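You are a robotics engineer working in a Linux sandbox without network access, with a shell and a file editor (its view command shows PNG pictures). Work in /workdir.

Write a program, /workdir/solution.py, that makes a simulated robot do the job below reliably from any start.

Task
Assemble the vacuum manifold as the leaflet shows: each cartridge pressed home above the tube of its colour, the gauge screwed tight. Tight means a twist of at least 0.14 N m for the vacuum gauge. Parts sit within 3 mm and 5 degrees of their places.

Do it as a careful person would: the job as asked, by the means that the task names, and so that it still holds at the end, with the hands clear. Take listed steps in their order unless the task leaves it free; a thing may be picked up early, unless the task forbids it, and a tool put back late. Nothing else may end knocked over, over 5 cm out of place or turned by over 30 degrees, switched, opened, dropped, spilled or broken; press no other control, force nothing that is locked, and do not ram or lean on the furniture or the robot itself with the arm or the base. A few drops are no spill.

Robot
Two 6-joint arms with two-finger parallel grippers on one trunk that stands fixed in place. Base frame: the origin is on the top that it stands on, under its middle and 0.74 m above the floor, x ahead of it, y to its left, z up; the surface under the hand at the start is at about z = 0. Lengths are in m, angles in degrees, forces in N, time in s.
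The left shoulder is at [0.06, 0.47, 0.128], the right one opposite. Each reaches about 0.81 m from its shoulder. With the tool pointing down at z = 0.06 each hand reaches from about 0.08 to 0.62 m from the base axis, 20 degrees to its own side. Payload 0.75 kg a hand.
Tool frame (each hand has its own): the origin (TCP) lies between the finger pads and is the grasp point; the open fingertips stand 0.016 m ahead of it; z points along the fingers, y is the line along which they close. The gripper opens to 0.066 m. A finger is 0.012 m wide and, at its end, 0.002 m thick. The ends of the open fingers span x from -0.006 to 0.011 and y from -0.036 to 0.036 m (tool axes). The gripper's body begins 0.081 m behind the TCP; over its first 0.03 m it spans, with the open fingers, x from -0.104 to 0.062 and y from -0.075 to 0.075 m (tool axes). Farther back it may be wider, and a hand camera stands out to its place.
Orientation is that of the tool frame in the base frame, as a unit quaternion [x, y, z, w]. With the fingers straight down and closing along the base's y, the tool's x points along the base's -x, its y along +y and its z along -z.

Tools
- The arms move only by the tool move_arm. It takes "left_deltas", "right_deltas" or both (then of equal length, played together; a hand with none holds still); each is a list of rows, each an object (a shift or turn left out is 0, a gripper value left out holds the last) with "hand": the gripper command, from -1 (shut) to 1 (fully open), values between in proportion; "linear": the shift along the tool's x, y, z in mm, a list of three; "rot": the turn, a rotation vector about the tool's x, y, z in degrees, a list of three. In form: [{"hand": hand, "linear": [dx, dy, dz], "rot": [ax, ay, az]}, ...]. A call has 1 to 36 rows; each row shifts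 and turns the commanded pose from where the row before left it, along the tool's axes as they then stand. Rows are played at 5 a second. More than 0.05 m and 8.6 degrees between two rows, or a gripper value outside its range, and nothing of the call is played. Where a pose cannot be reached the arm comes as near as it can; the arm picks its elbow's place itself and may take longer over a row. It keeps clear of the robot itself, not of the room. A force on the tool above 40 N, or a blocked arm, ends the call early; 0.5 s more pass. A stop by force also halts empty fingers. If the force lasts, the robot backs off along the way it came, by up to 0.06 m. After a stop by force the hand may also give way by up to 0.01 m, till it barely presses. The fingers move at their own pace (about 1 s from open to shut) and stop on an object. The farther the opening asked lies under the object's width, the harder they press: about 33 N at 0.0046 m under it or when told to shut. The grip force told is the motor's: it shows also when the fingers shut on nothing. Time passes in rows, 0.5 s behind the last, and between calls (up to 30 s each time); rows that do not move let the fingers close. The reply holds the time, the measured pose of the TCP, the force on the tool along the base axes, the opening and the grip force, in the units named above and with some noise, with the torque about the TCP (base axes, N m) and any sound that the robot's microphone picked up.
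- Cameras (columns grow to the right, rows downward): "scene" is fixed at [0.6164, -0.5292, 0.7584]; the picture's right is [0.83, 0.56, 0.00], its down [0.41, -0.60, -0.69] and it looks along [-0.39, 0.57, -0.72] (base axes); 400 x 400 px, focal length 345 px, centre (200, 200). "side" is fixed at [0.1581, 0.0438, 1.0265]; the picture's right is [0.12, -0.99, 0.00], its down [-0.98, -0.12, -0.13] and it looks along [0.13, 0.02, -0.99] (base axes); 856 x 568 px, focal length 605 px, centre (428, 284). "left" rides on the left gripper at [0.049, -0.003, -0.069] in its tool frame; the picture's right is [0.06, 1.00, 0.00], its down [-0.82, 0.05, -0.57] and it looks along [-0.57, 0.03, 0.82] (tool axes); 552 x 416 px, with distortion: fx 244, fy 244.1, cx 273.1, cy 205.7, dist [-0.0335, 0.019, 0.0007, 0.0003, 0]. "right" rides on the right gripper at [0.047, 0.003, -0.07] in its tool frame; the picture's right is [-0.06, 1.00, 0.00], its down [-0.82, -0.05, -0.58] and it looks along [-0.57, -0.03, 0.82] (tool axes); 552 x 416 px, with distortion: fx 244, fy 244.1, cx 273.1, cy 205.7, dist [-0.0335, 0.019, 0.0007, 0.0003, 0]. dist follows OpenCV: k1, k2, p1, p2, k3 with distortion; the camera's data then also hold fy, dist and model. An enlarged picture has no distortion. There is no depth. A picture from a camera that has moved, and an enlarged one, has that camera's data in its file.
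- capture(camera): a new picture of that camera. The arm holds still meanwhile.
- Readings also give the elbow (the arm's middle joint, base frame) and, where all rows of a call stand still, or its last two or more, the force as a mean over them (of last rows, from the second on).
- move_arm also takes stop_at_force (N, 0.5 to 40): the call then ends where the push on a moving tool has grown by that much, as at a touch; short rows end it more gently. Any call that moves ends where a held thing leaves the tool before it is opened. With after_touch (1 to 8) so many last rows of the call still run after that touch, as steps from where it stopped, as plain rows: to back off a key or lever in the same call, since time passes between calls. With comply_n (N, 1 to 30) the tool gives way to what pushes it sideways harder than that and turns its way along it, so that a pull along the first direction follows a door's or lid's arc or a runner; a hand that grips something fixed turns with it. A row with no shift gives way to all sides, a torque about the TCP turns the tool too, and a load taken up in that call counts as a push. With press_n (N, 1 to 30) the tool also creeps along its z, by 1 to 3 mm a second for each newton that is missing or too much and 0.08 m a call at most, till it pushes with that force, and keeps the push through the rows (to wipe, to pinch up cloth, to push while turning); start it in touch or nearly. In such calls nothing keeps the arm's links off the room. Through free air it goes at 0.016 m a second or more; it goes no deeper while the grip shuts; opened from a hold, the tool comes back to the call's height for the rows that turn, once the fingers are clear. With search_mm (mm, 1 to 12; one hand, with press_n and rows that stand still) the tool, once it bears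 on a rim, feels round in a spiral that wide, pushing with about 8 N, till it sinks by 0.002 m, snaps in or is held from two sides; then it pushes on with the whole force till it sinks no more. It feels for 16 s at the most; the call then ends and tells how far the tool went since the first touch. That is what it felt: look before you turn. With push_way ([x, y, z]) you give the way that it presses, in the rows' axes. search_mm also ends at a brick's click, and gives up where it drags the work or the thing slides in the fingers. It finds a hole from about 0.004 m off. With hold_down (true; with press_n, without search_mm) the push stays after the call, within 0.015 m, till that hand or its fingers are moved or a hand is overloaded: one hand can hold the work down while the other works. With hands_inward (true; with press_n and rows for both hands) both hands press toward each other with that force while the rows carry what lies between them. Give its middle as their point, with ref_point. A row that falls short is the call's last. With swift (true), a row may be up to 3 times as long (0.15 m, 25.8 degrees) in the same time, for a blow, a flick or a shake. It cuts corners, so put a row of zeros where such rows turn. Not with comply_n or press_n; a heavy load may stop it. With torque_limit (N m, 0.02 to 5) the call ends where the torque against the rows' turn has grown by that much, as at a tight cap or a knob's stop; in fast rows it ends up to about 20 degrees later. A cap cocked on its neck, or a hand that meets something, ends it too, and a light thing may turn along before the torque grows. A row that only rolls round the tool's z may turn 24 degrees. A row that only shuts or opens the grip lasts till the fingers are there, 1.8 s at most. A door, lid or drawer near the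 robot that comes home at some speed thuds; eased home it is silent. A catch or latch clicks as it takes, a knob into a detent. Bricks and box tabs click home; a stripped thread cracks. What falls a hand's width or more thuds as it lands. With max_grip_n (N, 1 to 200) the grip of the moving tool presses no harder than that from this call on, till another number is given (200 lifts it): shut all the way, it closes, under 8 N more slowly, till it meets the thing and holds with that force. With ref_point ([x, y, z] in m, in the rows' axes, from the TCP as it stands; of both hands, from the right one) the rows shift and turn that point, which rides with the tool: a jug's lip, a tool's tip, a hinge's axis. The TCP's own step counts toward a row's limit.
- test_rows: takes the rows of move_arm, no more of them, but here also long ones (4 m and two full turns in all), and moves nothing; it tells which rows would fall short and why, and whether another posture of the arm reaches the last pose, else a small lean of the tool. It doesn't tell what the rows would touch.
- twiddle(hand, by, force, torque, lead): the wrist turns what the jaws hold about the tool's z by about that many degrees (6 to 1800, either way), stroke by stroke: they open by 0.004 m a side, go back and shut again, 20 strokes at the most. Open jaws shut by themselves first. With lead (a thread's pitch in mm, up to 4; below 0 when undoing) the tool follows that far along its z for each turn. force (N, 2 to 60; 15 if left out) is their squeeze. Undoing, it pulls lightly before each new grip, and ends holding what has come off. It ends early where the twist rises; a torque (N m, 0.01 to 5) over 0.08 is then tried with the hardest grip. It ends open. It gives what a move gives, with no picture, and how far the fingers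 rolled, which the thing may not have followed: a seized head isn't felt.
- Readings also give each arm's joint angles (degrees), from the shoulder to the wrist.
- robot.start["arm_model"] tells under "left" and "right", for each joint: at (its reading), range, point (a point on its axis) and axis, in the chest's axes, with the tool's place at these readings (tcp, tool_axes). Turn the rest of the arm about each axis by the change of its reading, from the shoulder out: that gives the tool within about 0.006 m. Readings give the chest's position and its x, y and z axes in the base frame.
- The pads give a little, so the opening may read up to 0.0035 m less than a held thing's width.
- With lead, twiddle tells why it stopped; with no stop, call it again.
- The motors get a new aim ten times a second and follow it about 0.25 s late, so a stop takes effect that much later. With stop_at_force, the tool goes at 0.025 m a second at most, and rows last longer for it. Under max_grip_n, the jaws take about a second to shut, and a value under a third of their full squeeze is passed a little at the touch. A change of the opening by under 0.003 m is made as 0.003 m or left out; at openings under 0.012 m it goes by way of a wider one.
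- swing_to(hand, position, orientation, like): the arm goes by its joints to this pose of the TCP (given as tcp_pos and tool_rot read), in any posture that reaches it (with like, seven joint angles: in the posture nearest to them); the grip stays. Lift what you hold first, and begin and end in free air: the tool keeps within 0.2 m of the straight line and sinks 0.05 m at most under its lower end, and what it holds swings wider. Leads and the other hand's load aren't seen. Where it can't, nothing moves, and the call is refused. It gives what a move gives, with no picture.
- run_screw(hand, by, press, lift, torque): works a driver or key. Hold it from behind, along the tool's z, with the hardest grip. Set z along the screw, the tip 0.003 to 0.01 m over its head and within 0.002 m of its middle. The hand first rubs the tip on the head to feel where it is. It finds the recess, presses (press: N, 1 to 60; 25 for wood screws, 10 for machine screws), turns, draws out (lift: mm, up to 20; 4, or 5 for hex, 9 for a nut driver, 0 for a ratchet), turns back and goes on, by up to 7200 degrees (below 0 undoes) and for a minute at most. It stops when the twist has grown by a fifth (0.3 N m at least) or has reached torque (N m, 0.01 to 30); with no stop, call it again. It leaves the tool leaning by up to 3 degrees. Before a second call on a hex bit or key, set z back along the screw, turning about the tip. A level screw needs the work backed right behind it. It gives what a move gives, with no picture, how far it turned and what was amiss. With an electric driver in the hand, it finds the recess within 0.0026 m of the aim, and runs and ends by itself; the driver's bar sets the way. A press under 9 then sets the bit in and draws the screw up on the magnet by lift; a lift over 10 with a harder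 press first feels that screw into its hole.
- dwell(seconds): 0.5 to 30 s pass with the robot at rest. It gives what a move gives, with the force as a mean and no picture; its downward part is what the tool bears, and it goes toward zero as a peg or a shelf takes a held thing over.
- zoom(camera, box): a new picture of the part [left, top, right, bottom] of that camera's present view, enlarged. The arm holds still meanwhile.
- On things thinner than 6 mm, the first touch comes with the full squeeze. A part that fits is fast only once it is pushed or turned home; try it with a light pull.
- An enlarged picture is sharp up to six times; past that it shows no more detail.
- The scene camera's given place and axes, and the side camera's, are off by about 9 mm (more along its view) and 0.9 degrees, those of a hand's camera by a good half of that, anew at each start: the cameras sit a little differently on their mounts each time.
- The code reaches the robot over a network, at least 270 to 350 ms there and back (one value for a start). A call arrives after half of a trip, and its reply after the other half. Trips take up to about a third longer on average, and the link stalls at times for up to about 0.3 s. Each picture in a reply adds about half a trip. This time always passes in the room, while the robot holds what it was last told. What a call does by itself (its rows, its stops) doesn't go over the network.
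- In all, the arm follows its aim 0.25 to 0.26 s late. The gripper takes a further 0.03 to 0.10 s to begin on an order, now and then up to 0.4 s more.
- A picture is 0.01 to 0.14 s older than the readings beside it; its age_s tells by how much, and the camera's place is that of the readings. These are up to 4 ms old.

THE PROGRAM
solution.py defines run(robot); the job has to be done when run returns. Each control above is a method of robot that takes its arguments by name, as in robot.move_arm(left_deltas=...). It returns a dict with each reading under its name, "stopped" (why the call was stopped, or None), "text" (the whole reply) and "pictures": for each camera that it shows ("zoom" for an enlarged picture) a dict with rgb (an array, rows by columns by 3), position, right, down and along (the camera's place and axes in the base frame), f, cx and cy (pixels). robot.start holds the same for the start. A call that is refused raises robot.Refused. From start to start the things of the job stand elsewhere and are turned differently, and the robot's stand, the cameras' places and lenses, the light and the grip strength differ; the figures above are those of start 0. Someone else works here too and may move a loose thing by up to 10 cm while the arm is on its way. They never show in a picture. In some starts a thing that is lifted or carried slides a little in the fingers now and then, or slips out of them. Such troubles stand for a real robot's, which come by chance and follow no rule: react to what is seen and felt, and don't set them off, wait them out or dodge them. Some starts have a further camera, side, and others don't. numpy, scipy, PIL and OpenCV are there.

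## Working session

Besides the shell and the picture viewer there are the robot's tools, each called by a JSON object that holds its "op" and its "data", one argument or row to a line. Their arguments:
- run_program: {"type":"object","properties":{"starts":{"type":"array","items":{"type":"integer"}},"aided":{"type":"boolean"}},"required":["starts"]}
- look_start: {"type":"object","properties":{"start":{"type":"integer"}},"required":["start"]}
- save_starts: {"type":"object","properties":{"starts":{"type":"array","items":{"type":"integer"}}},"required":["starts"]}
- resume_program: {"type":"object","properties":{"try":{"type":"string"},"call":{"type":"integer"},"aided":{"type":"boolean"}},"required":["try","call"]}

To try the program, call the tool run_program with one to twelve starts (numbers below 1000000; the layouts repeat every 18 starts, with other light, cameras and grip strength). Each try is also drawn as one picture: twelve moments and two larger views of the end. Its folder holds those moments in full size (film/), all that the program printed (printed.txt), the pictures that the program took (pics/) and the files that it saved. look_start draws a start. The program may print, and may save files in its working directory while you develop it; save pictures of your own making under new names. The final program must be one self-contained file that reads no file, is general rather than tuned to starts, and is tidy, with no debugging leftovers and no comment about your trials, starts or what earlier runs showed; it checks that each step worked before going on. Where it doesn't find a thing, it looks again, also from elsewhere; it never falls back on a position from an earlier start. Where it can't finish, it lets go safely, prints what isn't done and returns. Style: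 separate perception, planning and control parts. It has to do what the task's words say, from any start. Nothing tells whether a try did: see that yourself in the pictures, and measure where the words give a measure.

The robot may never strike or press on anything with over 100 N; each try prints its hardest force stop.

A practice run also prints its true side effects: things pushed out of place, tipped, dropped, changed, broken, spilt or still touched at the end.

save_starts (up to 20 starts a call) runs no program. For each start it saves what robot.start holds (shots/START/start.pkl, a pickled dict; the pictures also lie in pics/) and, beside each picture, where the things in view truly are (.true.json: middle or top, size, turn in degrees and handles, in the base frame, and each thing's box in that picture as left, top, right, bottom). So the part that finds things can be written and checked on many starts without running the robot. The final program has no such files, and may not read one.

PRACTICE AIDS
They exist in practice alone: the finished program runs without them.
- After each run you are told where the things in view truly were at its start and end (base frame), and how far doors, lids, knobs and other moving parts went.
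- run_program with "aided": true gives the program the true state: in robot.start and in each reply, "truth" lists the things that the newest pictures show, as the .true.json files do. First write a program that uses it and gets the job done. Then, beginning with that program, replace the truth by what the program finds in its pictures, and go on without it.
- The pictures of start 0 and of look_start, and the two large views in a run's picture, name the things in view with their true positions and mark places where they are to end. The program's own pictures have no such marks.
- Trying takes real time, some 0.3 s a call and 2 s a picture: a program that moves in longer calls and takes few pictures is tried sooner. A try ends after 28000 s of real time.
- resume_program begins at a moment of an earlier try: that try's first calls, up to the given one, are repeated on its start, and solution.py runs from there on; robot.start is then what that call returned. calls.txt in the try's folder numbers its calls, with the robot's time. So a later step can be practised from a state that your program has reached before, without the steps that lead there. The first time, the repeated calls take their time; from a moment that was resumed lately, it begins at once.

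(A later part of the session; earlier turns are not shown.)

```bash
cd /workdir && wc -l src/*.py && cat src/a_geometry.py src/b_shapes.py
```

```text
  171 src/a_geometry.py
  212 src/b_shapes.py
  271 src/c_vision.py
  242 src/d_world.py
  183 src/e_eyes.py
  110 src/f_planning.py
  198 src/g_transfers.py
   94 src/h_control.py
  178 src/i_job.py
 1659 total
import functools
import itertools
import operator

import cv2
import numpy as np
from scipy.linalg import cho_factor, cho_solve, eigvalsh
from scipy.spatial.distance import cdist
from scipy.spatial.transform import Rotation

MM = 1e-3
DEG = np.pi / 180
EX, EY, EZ = np.eye(3)


# =============================================================================
# Geometry: rigid poses are 4 x 4 matrices, lengths are in m, angles in radians
# =============================================================================

def unit(v):
    v = np.asarray(v, float)
    return v / np.maximum(np.linalg.norm(v, axis=-1, keepdims=True), 1e-12)


def wrap(angle):
    return (angle + np.pi) % (2 * np.pi) - np.pi


def crossing(v):
    """The matrix that takes the cross product with v."""
    return np.array([[0, -v[2], v[1]], [v[2], 0, -v[0]], [-v[1], v[0], 0]])


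def rotation(vector):
    return cv2.Rodrigues(np.asarray(vector, float))[0]


def rotation_vector(matrix):
    return Rotation.from_matrix(matrix).as_rotvec()


def pose(position=(0, 0, 0), axes=None):
    T = np.eye(4)
    T[:3, 3] = position
    if axes is not None:
        T[:3, :3] = axes
    return T


def turn(vector):
    return pose(axes=rotation(vector))


def flat_pose(x, y, yaw, z=0.0):
    return pose((x, y, z), rotation(EZ * yaw))


def yaw_of(T):
    return np.arctan2(T[1, 0], T[0, 0])


def inverse(T):
    return pose(-T[:3, :3].T @ T[:3, 3], T[:3, :3].T)


def apply(T, points):
    return np.asarray(points, float) @ T[:3, :3].T + T[:3, 3]


def shifted(T, shift):
    """T moved by a vector that is given in the outer frame."""
    return pose(T[:3, 3] + shift, T[:3, :3])


def step(twist):
    """The pose of a small step: three shifts and a rotation vector."""
    return pose(twist[:3], rotation(twist[3:]))


def twist_of(T):
    return np.r_[T[:3, 3], rotation_vector(T[:3, :3])]


def between(A, B, share):
    """The pose that lies the given share of the way from A to B."""
    return A @ step(twist_of(inverse(A) @ B) * share)


def apart(A, B):
    """Distance and angle between two poses."""
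    d = twist_of(inverse(A) @ B)
    return np.linalg.norm(d[:3]), np.linalg.norm(d[3:])


def angle_between(a, b):
    return np.arccos(np.clip(unit(a) @ unit(b), -1, 1))


def aligning(a, b):
    """The smallest rotation that takes direction a to direction b."""
    return rotation(unit(np.cross(a, b)) * angle_between(a, b))


def tool_down(position, yaw, lean=0.0):
    """A tool pose with the fingers down and the tool's x at this yaw. A lean lowers the camera's side."""
    return pose(position, rotation(EZ * yaw) @ np.diag([1, -1, -1]) @ rotation(-EY * lean))


class Kinematics:
    """One arm: a waist, a shoulder and an elbow, then a wrist whose three axes meet."""

    JOINTS = [0, 1, 3, 4, 5, 6]

    def __init__(self, model, chest):
        pick = lambda key: np.array(model[key], float)[self.JOINTS]
        at, axes, points = pick("at") * DEG, unit(pick("axis")), pick("point") + chest
        self.limits = pick("range") * DEG
        self.signs = np.where([1, 0, 0, 1, 0, 1], np.sign(axes[0, 2]), 1.0)
        self.shoulder = points[1]
        upper = points[2] - points[1]
        self.upper = np.linalg.norm(upper)
        outward = np.cross(axes[1], EZ)
        self.crook = np.arctan2(upper @ outward, upper[2]) - at[1]
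        self.fore = np.linalg.norm(points[4] - points[2])
        self.hand = np.linalg.norm(np.array(model["tcp"]) + chest - points[4])

    def chain(self, q):
        """The tool's pose, and each joint's axis and a point on it."""
        R, axes, frames = np.eye(3), [], []
        for axis, sign, angle in zip((EZ, EY, EY, EZ, EY, EZ), self.signs, q):
            axes.append(R @ axis * sign)
            R = R @ rotation(axis * sign * angle)
            frames.append(R)
        elbow = self.shoulder + frames[1] @ [np.sin(self.crook), 0, np.cos(self.crook)] * self.upper
        wrist = elbow + frames[2][:, 2] * self.fore
        points = np.array([self.shoulder, self.shoulder, elbow, wrist, wrist, wrist])
        return pose(wrist + R[:, 2] * self.hand, R), np.array(axes), points

    def forward(self, q):
        return self.chain(q)[0]

    def jacobian(self, q):
        """The TCP's shift and turn (base axes) for each joint's turn."""
        T, axes, points = self.chain(q)
        return np.hstack([np.cross(axes, T[:3, 3] - points), axes]).T

    def gravity(self, q):
        """The torque that the arm's own weight puts on each joint, in N m."""
        T, axes, points = self.chain(q)
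        masses = ((points[1:3].mean(0), 0.8, 2), (points[2:4].mean(0), 0.7, 3), (apply(T, (-0.01, 0, -0.12)), 0.8, 6))
        levers = axes[:, 0] * -points[:, 1] + axes[:, 1] * points[:, 0]
        return sum(-9.81 * mass * (axes[:, 0] * c[1] - axes[:, 1] * c[0] + levers) * (np.arange(6) < borne_by)
                   for c, mass, borne_by in masses)

    def solve(self, T):
        """The joint angles for this pose with the elbow up and the wrist bent forwards, or None."""
        reach = T[:3, 3] - T[:3, 2] * self.hand - self.shoulder
        span = np.linalg.norm(reach)
        if not abs(self.upper - self.fore) + 0.02 < span < self.upper + self.fore:
            return None
        corner = lambda a, b, c: np.arccos((a * a + b * b - c * c) / (2 * a * b))
        waist = np.arctan2(reach[1], reach[0])
        upper = np.arctan2(np.hypot(*reach[:2]), reach[2]) - corner(self.upper, span, self.fore)
        fore = upper + np.pi - corner(self.upper, self.fore, span)
        W = (rotation(EZ * waist) @ rotation(EY * fore)).T @ T[:3, :3]
        wrist = np.arctan2(W[1, 2], W[0, 2]), np.arccos(min(W[2, 2], 1)), np.arctan2(W[2, 1], -W[2, 0])
        return np.array([waist, upper - self.crook, fore - upper + self.crook, *wrist]) * self.signs

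    def room(self, q):
        """How far the joints are from the nearest end of their range."""
        return min((q - self.limits[:, 0]).min(), (self.limits[:, 1] - q).min())


# =============================================================================
# Shapes: the things of the job as boxes and round rods (sizes in mm, z up from the foot)
# =============================================================================

# ANY may have any colour, VAGUE has no edge to go by, and GLASS hides nothing.
TABLE, WHITE, GREY, BLACK, DARK, WOOD, BRASS, RED, YELLOW, BLUE, ANY, VAGUE, GLASS = range(13)


class Solids:
    """Boxes and round rods, each with a frame at its middle, half sizes and a colour."""

    def __init__(self, frames, halves, rounds, colours):
        self.frames, self.halves, self.rounds, self.colours = frames, halves, rounds, colours

    def fields(self):
        return self.frames, self.halves, self.rounds, self.colours

    def __len__(self):
        return len(self.frames)

    def __add__(self, other):
        return Solids(*(np.concatenate(pair) for pair in zip(self.fields(), other.fields())))

    def __getitem__(self, chosen):
        return Solids(*(field[chosen] for field in self.fields()))

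    def placed(self, T):
        return Solids(T @ self.frames, self.halves, self.rounds, self.colours)

    def painted(self, colour):
        return Solids(self.frames, self.halves, self.rounds, np.full(len(self), colour))

    def corners(self):
        signs = np.array(list(itertools.product((-1, 1), repeat=3)))
        return np.vstack([apply(T, signs * half) for T, half in zip(self.frames, self.halves)])

    def local(self, points):
        return (points[None] - self.frames[:, None, :3, 3]) @ self.frames[:, :3, :3]

    def distances(self, points):
        """The signed distance of each point from the nearest solid."""
        p = np.abs(self.local(points))
        p[self.rounds, :, 0] = np.hypot(p[self.rounds, :, 0], p[self.rounds, :, 1])
        p[self.rounds, :, 1] = -1
        x, y, z = (p - self.halves[:, None]).transpose(2, 0, 1)
        outside = np.sqrt(np.maximum(x, 0) ** 2 + np.maximum(y, 0) ** 2 + np.maximum(z, 0) ** 2)
        return (outside + np.minimum(np.maximum(np.maximum(x, y), z), 0)).min(0)

    def cast(self, eye, targets):
        """For rays from the eye to the targets: the share of the way to the first hit, the solid
        that is hit, and the normal there (zero on a rod's round side)."""
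        o = self.local(eye[None])
        d = (targets - eye)[None] @ self.frames[:, :3, :3] + 1e-12
        middle, half = -o / d, np.abs(self.halves[:, None] / d)
        near, far = middle - half, middle + half
        r = self.rounds
        a, b = (d[r, :, :2] ** 2).sum(2), (d[r, :, :2] * o[r, :, :2]).sum(2)
        square = b * b - a * ((o[r, :, :2] ** 2).sum(2) - self.halves[r, :1] ** 2)
        root = np.where(square > 0, np.sqrt(np.abs(square)), -a)
        near[r, :, 0] = near[r, :, 1] = (-b - root) / a
        far[r, :, 0] = far[r, :, 1] = (-b + root) / a
        enter = np.maximum(np.maximum(near[..., 0], near[..., 1]), near[..., 2])
        leave = np.minimum(np.minimum(far[..., 0], far[..., 1]), far[..., 2])
        enter[(enter >= leave) | (enter <= 0)] = np.inf
        index, rays = enter.argmin(0), np.arange(len(targets))
        axis = near[index, rays].argmax(1)
        normal = -np.sign(d[index, rays, axis])[:, None] * self.frames[index, :3, axis]
        return enter[index, rays], index, normal * ~(r[index] & (axis < 2))[:, None]

    def edges(self, eye, spacing):
        """Points along all edges and along the rods' outlines as seen from the eye, with tangents."""
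        found = []
        for T, half, is_round in zip(self.frames, self.halves, self.rounds):
            if is_round:
                count = max(14, int(2 * np.pi * half[0] / spacing))
                angles = np.arange(count) * 2 * np.pi / count
                ring = np.column_stack([np.cos(angles), np.sin(angles), np.zeros(count)])
                ends = (1, -1) if half[2] > 0.1 * MM else (1,)
                pieces = [(ring * half[0] + EZ * half[2] * s, np.cross(EZ, ring)) for s in ends]
                x, y, _ = apply(inverse(T), eye)
                spread = np.arccos(min(1, half[0] / max(np.hypot(x, y), 1e-9)))
                for angle in np.arctan2(y, x) + np.array([spread, -spread]):
                    side = half[0] * np.array([np.cos(angle), np.sin(angle), 0])
                    pieces.append(segment(side - EZ * half[2], side + EZ * half[2], spacing))
            else:
                pieces = []
                for axis, s, t in itertools.product(range(3), (1, -1), (1, -1)):
                    end = half * np.roll([1, s, t], axis)
                    pieces.append(segment(end * np.roll([-1, 1, 1], axis), end, spacing))
            found += [(apply(T, points), tangents @ T[:3, :3].T) for points, tangents in pieces]
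        return np.vstack([p for p, _ in found]), np.vstack([t for _, t in found])


def segment(a, b, spacing):
    count = int(np.linalg.norm(b - a) / spacing + 0.3)
    shares = (np.arange(count)[:, None] + 0.5) / max(count, 1)
    return a + (b - a) * shares, np.tile(unit(b - a), (count, 1))


def box(x, y, z, colour, is_round=False):
    """x, y and z are (from, to), or a half size about zero."""
    ends = np.array([(-s, s) if np.isscalar(s) else s for s in (x, y, z)], float) * MM
    return Solids(pose(ends.mean(1))[None], np.diff(ends).T / 2, np.array([is_round]), np.array([colour]))


def rod(x, y, radius, z, colour):
    return box((x - radius, x + radius), (y - radius, y + radius), z, colour, True)


def disc(x, y, radius, z, colour=ANY):
    """A round mark on a top face, such as the mouth of a hole."""
    return rod(x, y, radius, (z - 0.02, z + 0.02), colour)


def joined(parts):
    return functools.reduce(operator.add, parts)


PLACES = {RED: -68, YELLOW: -34, BLUE: 0}
STAND_SLOTS = [(-80, -30), (-30, -30), (20, -30)]
SOCKET_X = 70

TABLE_AREA = np.array([[-0.04, -0.60], [0.76, 0.60]])
TABLE_TOP = box(2000, 2000, (-30, 0), TABLE)
POLE = rod(0, 0, 55, (0, 40), DARK) + rod(0, 0, 22, (40, 1000), DARK)
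TANK = joined([
    box(108.2, 42.3, (3.5, 4.2), BLACK),
    box(100, (23.5, 29), (4.5, 106), GLASS), box(100, (-29, -23.5), (4.5, 106), GLASS),
    box((94.5, 100), 29, (4.5, 106), GLASS), box((-100, -94.5), 29, (4.5, 106), GLASS),
    (rod(0, 0, 9.2, (100, 108), BRASS) + rod(0, 0, 4.2, (108, 129.5), BRASS)).placed(
        pose((0, 0, 36 * MM), rotation(EY * 90 * DEG)))])
RACK = joined([
    box(92.5, 21.5, (44.5, 47.5), GREY), box(92.5, 21.5, (0, 3), ANY), box((-88, 17), 20, (3, 17), ANY),
    box((88, 92), 21, (3, 44.5), ANY), box((-92, -88), 21, (3, 44.5), ANY), box((22, 52), 4, (47.5, 83), GREY),
    *(disc(x, 0, 8.5, 47.5) for x in PLACES.values())])
LID = joined([
    box(100, 29, (8, 18), WHITE), box(94, 23, (0, 8), ANY),
    rod(SOCKET_X, 0, 9.3, (18, 32), BRASS), disc(SOCKET_X, 0, 6.1, 32),
    *(rod(x, 0, 7.2, (18, 30.5), BLACK) for x in PLACES.values())])
STAND = joined([box(110, 55, (0, 32), WOOD), *(disc(x, -y, 8.3, 32) for x, y in STAND_SLOTS)])
GAUGE = joined([rod(0, 0, 21, (19, 38), BLACK), disc(0, 0, 19.3, 38, WHITE), rod(0, 0, 5, (0, 19), BRASS)])
LEAFLET = joined([
    box(210.5, (0, 0.1), (4, 303), WHITE).placed(pose((0, -97.5 * MM, 0), rotation(EX * -28.8 * DEG))),
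    box(200, (0, 1), (0, 265), ANY).placed(pose((0, 96 * MM, 0), rotation(EX * 10 * DEG)))])


def tube_shape(colour):
    return joined([rod(0, 0, 8, (0, 42), WHITE), rod(0, 0, 8, (42, 74.5), colour),
                   rod(0, 0, 8, (74.5, 75), WHITE), disc(0, 0, 6.6, 75)])


def cartridge_shape(colour):
    return joined([rod(0, 0, 1.9, (0, 7.8), WHITE), rod(0, 0, 7.75, (7.8, 10.3), VAGUE),
                   rod(0, 0, 7.75, (10.3, 34.3), WHITE), rod(0, 0, 7.8, (34.3, 66.7), colour),
                   rod(0, 0, 7.75, (66.7, 68.8), WHITE), rod(0, 0, 10.6, (68.8, 71), WHITE), disc(0, 0, 6.5, 71)])


# The hand in its tool frame. A finger tapers to its tip; the pad's middle lies a little off the TCP.

PAD_X, TIP_Z, FULL_GAP = 3.4 * MM, 16 * MM, 66 * MM


def finger_section(back, gap):
    """A finger's extent in x and y, and its z, this far behind the tip."""
    return ((-1.45 * MM - 0.273 * back, 8.5 * MM + 0.218 * back),
            (gap / 2 + 0.052 * back, gap / 2 + 0.85 * MM + 0.385 * back), TIP_Z - back)


def finger_hulls(gap, margin):
    """The corners of convex bodies that hold the fingers."""
    grow = np.array([-margin, margin])
    blade = [(x, y, z + margin) for xs, ys, z in (finger_section(back, gap) for back in (0, 0.06))
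             for x in xs + grow for y in ys + grow]
    root = box((-24, 32), (gap / MM / 2 + 2, gap / MM / 2 + 30), (-64, -42), DARK).corners()
    return [np.array(body) * [1, side, 1] for body in (blade, root) for side in (1, -1)]


def spheres(points, radius):
    return np.column_stack([points, np.full(len(points), radius)])


def row_of_spheres(a, b, radius, count):
    return spheres(np.linspace(a, b, count), radius)


HAND_BODY = MM * np.vstack([
    row_of_spheres((-10, -66, -90), (-10, 66, -90), 22, 7), row_of_spheres((20, -66, -90), (20, 66, -90), 22, 7),
    row_of_spheres((53, 0, -83), (30, 0, -100), 22, 2), row_of_spheres((0, 0, -125), (0, 0, -165), 48, 2),
    row_of_spheres((-88, -10, -116), (-88, 10, -116), 40, 2), row_of_spheres((-50, 0, -125), (-50, 0, -125), 30, 1)])


@functools.lru_cache(64)
def hand_spheres(gap):
    """Spheres (x, y, z, radius) that stand for the hand: bare points on the blades, then its body."""
    blade = [(x, y, z, 0) for back in np.array([0, 5, 10, 16, 22, 28, 35, 42, 50]) * MM
             for xs, ys, z in [finger_section(back, gap)] for x in np.linspace(*xs, 3) for y in ys]
    root = row_of_spheres((-14 * MM, gap / 2 + 0.016, -0.054), (20 * MM, gap / 2 + 0.016, -0.054), 0.018, 3)
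    finger = np.vstack([blade, root])
    return np.vstack([finger, finger * [1, -1, 1, 1], HAND_BODY])


def arm_spheres(joints):
    """Spheres that stand for an arm's foot and links, given a point on each joint."""
    shoulder, elbow, wrist = joints[1:4]
    return np.vstack([spheres([shoulder - 0.05 * EZ], 0.1), row_of_spheres(shoulder, elbow, 0.045, 6),
                      row_of_spheres(elbow, wrist, 0.045, 7)])


def placed_spheres(T, balls):
    return np.column_stack([apply(T, balls[:, :3]), balls[:, 3]])
```

```bash
cd /workdir && cat src/c_vision.py src/d_world.py
```

```text
# =============================================================================
# Perception, part 1: finding a shape's pose in one picture
# =============================================================================

# How each colour looks in sun, light and shade: middle and spread of its redness, blueness and
# log brightness, all against the table's colour.
LOOKS = [
    (TABLE, (0.00, 0.00, 0.03), (0.030, 0.040, 0.35)), (TABLE, (0.05, -0.025, 0.38), (0.035, 0.045, 0.28)),
    (TABLE, (-0.03, -0.06, -0.35), (0.035, 0.080, 0.30)),
    (WHITE, (0.105, 0.075, 0.60), (0.04, 0.05, 0.35)), (WHITE, (0.15, 0.08, 0.85), (0.04, 0.07, 0.30)),
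    (WHITE, (0.085, 0.03, 0.15), (0.035, 0.06, 0.35)),
    (GREY, (0.11, 0.075, 0.22), (0.035, 0.045, 0.40)), (GREY, (0.15, 0.05, 0.55), (0.035, 0.06, 0.35)),
    (GREY, (0.11, 0.03, -0.20), (0.035, 0.05, 0.30)),
    (BLACK, (0.06, 0.01, -0.78), (0.07, 0.10, 0.45)), (BLACK, (0.08, -0.25, -1.60), (0.18, 0.40, 0.60)),
    (DARK, (0.00, -0.20, -2.00), (0.50, 0.80, 1.00)),
    (WOOD, (0.215, -0.13, 0.18), (0.06, 0.11, 0.45)), (WOOD, (0.24, -0.40, -0.30), (0.08, 0.25, 0.40)),
    (BRASS, (0.16, -0.14, 0.25), (0.06, 0.13, 0.50)), (BRASS, (0.19, -0.50, -0.30), (0.10, 0.35, 0.60)),
    (RED, (0.55, -0.05, -0.10), (0.20, 0.20, 0.60)), (RED, (0.58, -0.50, -0.65), (0.22, 0.35, 0.60)),
    (YELLOW, (0.18, -0.35, 0.25), (0.05, 0.22, 0.40)), (YELLOW, (0.22, -0.70, -0.10), (0.08, 0.28, 0.60)),
    (BLUE, (-0.15, 0.32, -0.10), (0.20, 0.12, 0.55)), (BLUE, (-0.35, 0.35, -0.70), (0.35, 0.15, 0.70))]


def colour_features(rgb, table_rgb):
    red, green, blue = np.moveaxis(rgb / table_rgb, -1, 0) + np.float32(0.04)
    return np.stack([(red - green) / (red + green), (blue - green) / (blue + green),
                     np.log((red + green + blue) / 3)], -1)


class View:
    """A picture, its lens, and how much each pixel looks like each colour."""

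    def __init__(self, picture):
        self.rgb = picture["rgb"]
        self.size = np.array(self.rgb.shape[1::-1])
        self.focal = picture["f"]
        self.centre = np.array([picture["cx"], picture["cy"]]) - 0.5
        self.distortion = np.array(picture.get("dist", np.zeros(5)), float)
        self.soft = cv2.GaussianBlur(self.rgb.astype(np.float32), (0, 0), 0.7)
        self.tones = np.sqrt(self.soft / 255)
        self.clear = np.ones(self.rgb.shape[:2], np.uint8)
        self.likeness = None

    def project(self, points):
        x, y = np.moveaxis(np.clip(points[..., :2] / np.maximum(points[..., 2:], 1e-3), -3, 3), -1, 0)
        k1, k2, p1, p2, _ = self.distortion
        r2 = x * x + y * y
        scale = 1 + r2 * (k1 + k2 * r2) + 2 * (p1 * y + p2 * x)
        return np.stack([x * scale + p2 * r2, y * scale + p1 * r2], -1) * self.focal + self.centre

    def rays(self, pixels):
        flat = cv2.undistortPoints(((pixels - self.centre) / self.focal)[None], np.eye(3), self.distortion)
        return np.column_stack([flat.reshape(-1, 2), np.ones(len(pixels))])

    def cover(self, corners):
        """Leaves out the pixels that a convex body hides."""
        corners = corners[corners[:, 2] > 0.004]
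        if len(corners) > 2:
            cv2.fillConvexPoly(self.clear, cv2.convexHull(self.project(corners).round().astype(np.int32)), 0)

    def cover_spheres(self, balls):
        balls = balls[balls[:, 2] > 2 * balls[:, 3]]
        for (_, _, depth, radius), pixel in zip(balls, self.project(balls[:, :3])):
            cv2.circle(self.clear, pixel.astype(int).tolist(), int(self.focal * radius / depth) + 1, 0, -1)

    def nearest(self, pixels):
        return tuple(np.clip(pixels[..., i] + 0.5, 0, self.size[i] - 1).astype(int) for i in (1, 0))

    def shows(self, pixels):
        inside = ((pixels > 2) & (pixels < self.size - 3)).all(-1)
        return inside & (self.clear[self.nearest(pixels)] > 0)

    def classify(self, table_rgb):
        features = np.moveaxis(colour_features(self.soft, np.float32(table_rgb)), -1, 0).copy()
        self.likeness = np.zeros((ANY + 1, *self.clear.shape), np.float32)
        for colour, middle, spread in LOOKS:
            far = sum(((feature - m) / s) ** 2 for feature, m, s in zip(features, middle, spread)) / 1.5
            self.likeness[colour] = np.maximum(self.likeness[colour], 1 / (1 + far * far * far))

    def like(self, colours, pixels):
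        return self.likeness[(colours, *self.nearest(pixels))]


class Outline:
    """Points on a shape's visible edges, with the way across each edge and the colours on its two sides."""

    def __init__(self, points, across, behind, ahead):
        self.points, self.across, self.behind, self.ahead = points, across, behind, ahead

    def __len__(self):
        return len(self.points)

    def __getitem__(self, chosen):
        return Outline(self.points[chosen], self.across[chosen], self.behind[chosen], self.ahead[chosen])


def outline_of(shape, others, eye, up, pixel_angle):
    """The outline of a shape among other solids, all in the shape's frame. Steep flat faces are
    lit too unevenly to be told by colour, so their edges count only beside a better face."""
    shape = shape[shape.colours != GLASS]
    scene = shape + others[others.colours != GLASS]
    distance = np.linalg.norm(shape.frames[0, :3, 3] - eye)
    spacing = max(5 * pixel_angle * distance, shape.halves.max() / 30, 1.5 * MM)
    points, tangents = shape.edges(eye, spacing)
    rays = points - eye
    ranges = np.linalg.norm(rays, axis=1)
    across = np.cross(rays, tangents) / ranges[:, None]
    seen = ((1 - scene.cast(eye, points)[0]) * ranges < 0.6 * MM) & (np.linalg.norm(across, axis=1) > 0.2)
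    points, across, ranges = points[seen], unit(across[seen]), ranges[seen]
    colours, telling = [], np.zeros(len(points), bool)
    for side in (-1, 1):
        reach, index, normal = scene.cast(eye, points + side * across * (pixel_angle * ranges)[:, None])
        steep = normal.any(1) & (normal @ up < 0.3) & ~np.isin(scene.colours[index], (BLACK, VAGUE))
        colours.append(np.where(steep | np.isinf(reach), ANY, scene.colours[index]))
        telling |= (index < len(shape)) & (colours[-1] != ANY)
    return Outline(points, across, *colours)[telling & (colours[0] != colours[1]) & (np.maximum(*colours) < VAGUE)]


def finger_outline(gap, eye):
    """The three edges that frame each fingertip, as the hand's own camera sees them."""
    def corner(back, i, j):
        xs, ys, z = finger_section(back * MM, gap)
        return np.array([xs[i], ys[j], z])

    pieces = [segment(corner(*a), corner(*b), spacing * MM) for a, b, spacing in (
        ((3, 1, 1), (33, 1, 1), 2.3), ((0, 1, 0), (0, 0, 0), 1.4), ((4, 0, 0), (40, 0, 0), 2.7))]
    sides = np.array([[1, 1, 1], [1, -1, 1]])
    points, tangents = (np.vstack([piece[k] * side for side in sides for piece in pieces]) for k in (0, 1))
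    core = np.column_stack([0 * points[:, 0], np.sign(points[:, 1]) * (gap / 2 + 4 * MM), 0 * points[:, 0]])
    across = unit(np.cross(points - eye, tangents))
    across *= np.sign((across * (points - core)).sum(1, keepdims=True))
    return Outline(points, across, np.full(len(points), DARK), np.full(len(points), ANY))


def in_picture(view, outline, T):
    """The outline's pixels, the way across its edges there, and how a twist of the shape moves them that way."""
    P = apply(T, outline.points)
    pixels = view.project(P)
    plane = outline.across @ T[:3, :3].T
    lean = np.linalg.norm(plane[:, :2], axis=1, keepdims=True)
    gain = view.focal / (np.maximum(P[:, 2:], 1e-3) * lean)
    return pixels, plane[:, :2] / lean, gain * np.hstack([outline.across, np.cross(outline.points, outline.across)])


def agreement(view, outline, pixels, across, width):
    """From -1 to 1 for each point: whether the colours change across it as they should."""
    behind, ahead = pixels - across * width, pixels + across * width
    change = (view.like(outline.behind, behind) - view.like(outline.behind, ahead)
              + view.like(outline.ahead, ahead) - view.like(outline.ahead, behind))
    return change / (1 + ((outline.behind != ANY) & (outline.ahead != ANY))) * view.shows(pixels)


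def align_roughly(view, outline, T, covariance, rng):
    """The twist that best lays the outline on the picture's colours, by sampling ever more narrowly."""
    outline = outline[rng.permutation(len(outline))[:160]]
    _, across, moves = in_picture(view, outline, T)
    mean, weight = np.zeros(6), np.linalg.inv(covariance)
    covariance = covariance * 2.25
    widest = max(2.0, 3 * MM * view.focal / np.linalg.norm(T[:3, 3]))
    for _ in range(6):
        blur = np.sqrt(((moves @ covariance) * moves).sum(1).mean())
        twists = np.vstack([mean, rng.multivariate_normal(mean, covariance, 400, method="cholesky")])
        moved = outline.points @ Rotation.from_rotvec(twists[:, 3:]).as_matrix().transpose(0, 2, 1)
        pixels = view.project(apply(T, moved + twists[:, None, :3]))
        score = agreement(view, outline, pixels, across, np.clip(blur, 1.5, widest)).mean(1)
        best = twists[np.argsort(0.002 * ((twists @ weight) * twists).sum(1) - score)[:25]]
        mean, covariance = best.mean(0), 0.85 * np.cov(best.T) + 0.15 * covariance
    return mean


def find_edges(view, outline, pixels, across, reach):
    """How far across from each pixel the fitting edge lies, and how sure that is (0 to 1)."""
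    steps = np.arange(-int(2 * reach) - 3, int(2 * reach) + 4) / 2
    track = pixels[:, None] + steps[:, None] * across[:, None]
    tones = cv2.remap(view.tones, track.astype(np.float32), None, cv2.INTER_CUBIC, borderMode=cv2.BORDER_REPLICATE)
    slope = np.linalg.norm(tones[:, 2:] - tones[:, :-2], axis=2)
    before, middle, after = slope[:, :-2], slope[:, 1:-1], slope[:, 2:]
    track, steps = track[:, 2:-2], steps[2:-2]
    score = np.minimum(middle / 0.03, 1) ** 2 * (middle >= before) * (middle > after) * view.shows(track)
    for colours, side in ((outline.behind, -1), (outline.ahead, 1)):
        like = [view.like(colours[:, None], track + side * width * across[:, None]) for width in (1.5, 3)]
        score *= np.where(colours[:, None] == ANY, 1, 0.15 + 0.85 * np.maximum(*like))
    rank = score * np.sqrt(middle) * np.exp(-0.7 * (steps / reach) ** 2)
    chosen = np.arange(len(pixels)), rank.argmax(1)
    a, b, c = before[chosen], middle[chosen], after[chosen]
    return steps[chosen[1]] + 0.25 * np.clip((a - c) / (a - 2 * b + c - 1e-9), -2, 2), score[chosen]


class Fit:
    """A shape's pose in the camera's frame, with what the picture alone says about it."""

    def __init__(self, T, information, pull, quality, count):
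        self.T, self.information, self.pull, self.quality, self.count = T, information, pull, quality, count


def fit_shape(view, outline_from, guess, covariance, rng):
    """Fits a pose to the picture's edges, starting from a guess with this covariance.
    outline_from(T) gives the outline at a pose. None if too little of the shape is in view."""
    def in_view(T):
        outline = outline_from(T)
        return outline[view.shows(view.project(apply(T, outline.points)))]

    outline = in_view(guess)
    if len(outline) < 16:
        return None
    T = guess @ step(align_roughly(view, outline, guess, covariance, rng))
    outline = in_view(T)
    if len(outline) < 16:
        return None
    grain = max(1.0, 0.3 * MM * view.focal / np.median(apply(T, outline.points)[:, 2]))
    prior = np.linalg.inv(covariance)
    for reach in (3.5, 2.5, 2.0, 2.0):
        pixels, across, moves = in_picture(view, outline, T)
        offsets, sureness = find_edges(view, outline, pixels, across, reach * grain)
        away, twist = twist_of(inverse(guess) @ T), np.zeros(6)
        for _ in range(3):
            misses = (offsets - moves @ twist) / grain
            weights = sureness / (1 + (misses / (0.35 * reach)) ** 2) * min(1, 40 / len(outline)) / (0.6 * grain) ** 2
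            information, pull = (moves.T * weights) @ moves, (moves.T * weights) @ offsets
            twist = np.linalg.solve(information + prior, pull - prior @ away)
        T = T @ step(twist)
    matched = sureness * np.exp(-(misses / 1.3) ** 2)
    weakest = eigvalsh((across.T * matched) @ across + np.eye(2), across.T @ across + np.eye(2))[0]
    quality = (matched.mean() + weakest) / 2
    return Fit(T, information, pull - information @ twist, quality, len(outline))


def scan(view, camera, shape, rest, middle, radius, yaws, keep=3):
    """Likely poses of a shape that lies on the table as in `rest`, anywhere within the radius of
    the middle and turned by any of the yaws. The shape's top edges are slid over flattened maps."""
    cell, shape = 3 * MM, shape.placed(rest)
    extent = shape.halves.max()
    outline = outline_of(shape, TABLE_TOP, np.array([0.01, 0.01, 5.0]), EZ, 1e-4)
    outline = outline[np.linspace(0, len(outline) - 1, 70).astype(int)]
    width = np.clip(extent / 20, 3 * MM, 8 * MM)
    margin = int((np.linalg.norm(outline.points[:, :2], axis=1).max() + width) / cell) + 2
    low, high = np.maximum(middle - radius, TABLE_AREA[0]), np.minimum(middle + radius, TABLE_AREA[1])
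    count = np.maximum((high - low) / cell, 1).astype(int)
    grid = low + cell * (np.stack(np.mgrid[:count[0] + 2 * margin, :count[1] + 2 * margin], -1) - margin)

    @functools.cache
    def pixels_at(level):
        points = np.dstack([grid, np.full(grid.shape[:2], level * 0.008)])
        pixels = view.project(apply(inverse(camera), points))
        return view.nearest(pixels), view.shows(pixels)

    @functools.cache
    def flattened(colour, level):
        where, shown = pixels_at(level)
        return np.where(shown, view.likeness[colour][where], np.float32(0.5))

    marks = [(point + side * way * width * unit(across * [1, 1, 0]), colour, way)
             for point, across, *colours in zip(outline.points, outline.across, outline.behind, outline.ahead)
             for side, colour in zip((-1, 1), colours) if colour not in (ANY, TABLE) for way in (1, -1)]
    spots = np.array([spot for spot, _, _ in marks])
    scores = np.zeros((len(yaws), *count), np.float32)
    for score, yaw in zip(scores, yaws):
        cells = np.round(spots @ rotation(EZ * yaw).T[:, :2] / cell).astype(int) + margin
        for (i, j), (spot, colour, way) in zip(cells, marks):
            patch = flattened(colour, round(spot[2] / 0.008))[i:i + count[0], j:j + count[1]]
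            (np.add if way > 0 else np.subtract)(score, patch, out=score)
    found = []
    for _ in range(keep):
        k, i, j = np.unravel_index(scores.argmax(), scores.shape)
        if scores[k, i, j] < 0.08 * len(marks):
            break
        found.append(flat_pose(*(low + cell * np.array([i, j])), yaws[k]) @ rest)
        near = int(0.6 * extent / cell) + 3
        scores[np.abs(wrap(yaws - yaws[k])) < 40 * DEG, max(i - near, 0):i + near, max(j - near, 0):j + near] = 0
    return found


# =============================================================================
# Perception, part 2: one estimate of the arms' errors and of all things' places
#
# Whatever is seen hangs on a chain of links from the table, and so does each camera. The
# links' unknowns are fitted to all sightings at once, so every picture also calibrates its arm.
# =============================================================================

def spread_of(shift, angle):
    """Six spreads from a shift in mm and an angle in degrees, each one number or three."""
    return np.r_[np.broadcast_to(shift, 3) * MM, np.broadcast_to(angle, 3) * DEG]


class Unknown:
    """Numbers that are fitted to the pictures, each expected near zero within its spread."""

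    def __init__(self, spread):
        self.spread = np.asarray(spread, float)
        self.value = np.zeros(len(self.spread))


class Placement(Unknown):
    """A pose in a parent's frame that may be off along the parent's axes and about a pivot."""

    def __init__(self, T, spread, pivot=None):
        super().__init__(spread)
        self.T, self.pivot = T, T[:3, 3] if pivot is None else pivot

    def local(self):
        R = rotation(self.value[3:])
        return pose(self.pivot + self.value[:3] + R @ (self.T[:3, 3] - self.pivot), R @ self.T[:3, :3])

    def extend(self, parent, slopes):
        slopes[self] = slope = np.zeros((6, 6))
        slope[:3, :3] = slope[3:, 3:] = parent[:3, :3]
        slope[:3, 3:] = crossing(apply(parent, self.pivot + self.value[:3])) @ parent[:3, :3]
        return parent @ self.local()


class Posture:
    """A hand's arm at one reading of its joints."""

    def __init__(self, hand, reading):
        self.hand, self.reading, self.terms = hand, reading, hand.error_terms(reading)

    def joints(self):
        return self.reading + self.terms @ self.hand.errors.value

    def extend(self, parent, slopes):
        T, axes, points = self.hand.kinematics.chain(self.joints())
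        slopes[self.hand.errors] = np.hstack([np.cross(points, axes), axes]).T @ self.terms
        return T


def follow(chain):
    """The pose at a chain's end, and how each unknown moves it (as a twist about the origin)."""
    T, slopes = np.eye(4), {}
    for link in chain:
        T = link.extend(T, slopes)
    return T, slopes


def relate(viewer, target):
    """A target's pose in a viewer's frame, and how each unknown twists it in its own frame."""
    (A, viewer_slopes), (B, slopes) = viewer, target
    into = np.kron(np.eye(2), B[:3, :3].T)
    into[:3, 3:] = -B[:3, :3].T @ crossing(B[:3, 3])
    return inverse(A) @ B, {unknown: into @ (slopes.get(unknown, 0) - viewer_slopes.get(unknown, 0))
                            for unknown in {**slopes, **viewer_slopes}}


class Hand:
    """What is known of one arm and its hand: the joints' errors, the camera's mount, the present state.
    What the joints' errors leave unexplained is a wobble that holds only near the present posture."""

    def __init__(self, name, start):
        self.name = name
        self.kinematics = Kinematics(start["arm_model"][name], np.array(start["chest position"]))
        self.errors = Unknown(np.array([1.5, 0.8, 0.8, 3, 2, 2.2, 0.06, 0.06, 0.6, 0.4]) * DEG)
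        self.mount = Placement(inverse(tool_pose(start, name)) @ camera_pose(start["pictures"][name]),
                               spread_of((4, 4, 6), 0.35))
        self.lens = View(start["pictures"][name])
        self.table_rgb = None
        self.gap = start[name + "_finger_gap"]
        self.posture = Posture(self, self.kinematics.solve(tool_pose(start, name)))
        self.wobbles = ()

    def error_terms(self, reading):
        """How the errors turn the joints: an offset for each, and some give under the arm's weight."""
        return np.hstack([np.eye(6), np.diag(self.kinematics.gravity(reading))[:, 1:5]])

    def reading_for(self, joints):
        return joints - self.error_terms(joints) @ self.errors.value

    def add_wobble(self):
        self.wobbles += (Placement(np.eye(4), spread_of(0.3, 0.08) if self.wobbles else spread_of(0.7, 0.2)),)

    def wobble(self):
        return follow(self.wobbles)[0]

    def chain(self):
        return self.posture, *self.wobbles

    def joints(self):
        return self.posture.joints()

    def pose(self):
        return self.kinematics.forward(self.joints()) @ self.wobble()

    def spheres(self):
        T, _, joints = self.kinematics.chain(self.joints())
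        return np.vstack([arm_spheres(joints), placed_spheres(T, hand_spheres(round(self.gap, 3)))])


def tool_pose(reply, name):
    return pose(reply[name + "_tcp_pos"], Rotation.from_quat(reply[name + "_tool_rot"]).as_matrix())


def camera_pose(picture):
    axes = np.column_stack([picture["right"], picture["down"], picture["along"]])
    return pose(picture["position"], Rotation.from_matrix(axes).as_matrix())


class Thing:
    """A thing of the job. Its parent is the table (None), another thing or a hand."""

    def __init__(self, name, shape, rests=(np.eye(4),), grasps=(), is_round=False, exactness=1.0):
        self.name, self.shape, self.rests, self.grasps = name, shape, rests, grasps
        self.is_round, self.exactness = is_round, exactness
        self.middle = (shape.corners().min(0) + shape.corners().max(0)) / 2
        self.parent = self.placement = self.width = None

    def known(self):
        return self.placement is not None and (not isinstance(self.parent, Thing) or self.parent.known())

    def chain(self):
        return (*(self.parent.chain() if self.parent else ()), self.placement)

    def pose(self):
        return (self.parent.pose() if self.parent else np.eye(4)) @ self.placement.local()

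    def solids(self):
        return self.shape.placed(self.pose())

    def rides_on(self, other):
        return self is other or isinstance(self.parent, Thing) and self.parent.rides_on(other)

    def put(self, parent, local, spread, pivot=None):
        self.parent = parent
        self.placement = Placement(local, spread, apply(local, self.middle) if pivot is None else pivot)


class Sighting:
    """A fit between two chains. No fit is trusted beyond what the shapes' sizes are good for."""

    def __init__(self, camera, target, fit, exactness=1.0):
        self.camera, self.target, self.T = camera, target, fit.T
        soften = np.linalg.inv(np.eye(6) + fit.information * (spread_of(0.15, 0.1) / exactness) ** 2)
        self.information = soften @ fit.information
        self.middle = np.linalg.solve(self.information + np.diag(spread_of(50, 50) ** -2), soften @ fit.pull)

    def miss(self, T):
        return twist_of(inverse(self.T) @ T) - self.middle


class World:
    """The things, the hands and the fit over all sightings. The newest sightings are weighed anew
    at every step; older ones are folded into fixed normal equations."""

    RECENT = 50

    def __init__(self, hands, things):
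        self.hands, self.things = hands, things
        self.sightings, self.columns, self.factor = [], {}, None
        self.normal, self.pull = np.zeros((0, 0)), np.zeros(0)

    def solids(self, *left_out):
        """The table and all on it, but for these things, what rides on them and what is held."""
        return joined([TABLE_TOP, POLE] + [
            thing.solids() for thing in self.things
            if thing.known() and thing.parent not in self.hands and not any(map(thing.rides_on, left_out))])

    def held_by(self, hand):
        return next((thing for thing in self.things if thing.parent is hand and thing.known()), None)

    def expect(self, camera, target):
        """The pose of one chain's end as seen from another's, and its covariance."""
        T, slopes = relate(follow(camera), follow(target))
        covariance = np.diag(spread_of(0.05, 0.02) ** 2)
        fitted = np.zeros((6, len(self.pull)))
        for unknown, slope in slopes.items():
            slope = slope * unknown.spread
            if unknown in self.columns:
                fitted[:, self.columns[unknown]] = slope
            else:
                covariance += slope @ slope.T
        return T, covariance + (fitted @ cho_solve(self.factor, fitted.T, check_finite=False) if self.factor else 0)

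    def surprise(self, sighting):
        """How many spreads a sighting lies from what was expected."""
        T, covariance = self.expect(sighting.camera, sighting.target)
        miss, information = sighting.miss(T), sighting.information
        return np.sqrt(abs(miss @ np.linalg.solve(np.eye(6) + information @ covariance, information @ miss)))

    def add(self, sighting):
        for unknown in {**follow(sighting.camera)[1], **follow(sighting.target)[1]}:
            if unknown not in self.columns:
                size, count = len(self.pull), len(unknown.value)
                self.columns[unknown] = np.arange(size, size + count)
                self.normal, self.pull = np.pad(self.normal, (0, count)), np.pad(self.pull, (0, count))
                self.normal[size:, size:] = np.eye(count)
        self.sightings.append(sighting)
        if len(self.sightings) > self.RECENT:
            self.enter([self.sightings.pop(0)], self.normal, self.pull)
        for attempt in range(5):
            if self.improve(trusted=sighting if attempt == 0 else None) < 1 * DEG:
                break

    def enter(self, sightings, normal, pull, trusted=None):
        """Adds sightings to normal equations, in units of the spreads; those that disagree lose weight."""
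        ends = functools.cache(follow)
        for sighting in sightings:
            T, slopes = relate(ends(sighting.camera), ends(sighting.target))
            slope = np.hstack([slope * unknown.spread for unknown, slope in slopes.items()])
            columns = np.concatenate([self.columns[unknown] for unknown in slopes])
            miss = sighting.miss(T)
            weight = 1 if sighting is trusted else 1 / (1 + miss @ sighting.information @ miss / 16)
            weighted = weight * slope.T @ sighting.information
            normal[np.ix_(columns, columns)] += weighted @ slope
            pull[columns] += weighted @ (sum(slope @ unknown.value for unknown, slope in slopes.items()) - miss)

    def improve(self, trusted):
        """One Gauss-Newton step. Gives the largest change."""
        normal, pull = self.normal.copy(), self.pull.copy()
        self.enter(self.sightings, normal, pull, trusted)
        self.factor = cho_factor(normal, overwrite_a=True, check_finite=False)
        values, largest = cho_solve(self.factor, pull, check_finite=False), 0
        for unknown, columns in self.columns.items():
            value = values[columns] * unknown.spread
            unknown.value, largest = value, max(largest, np.abs(value - unknown.value).max())
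        return largest
```

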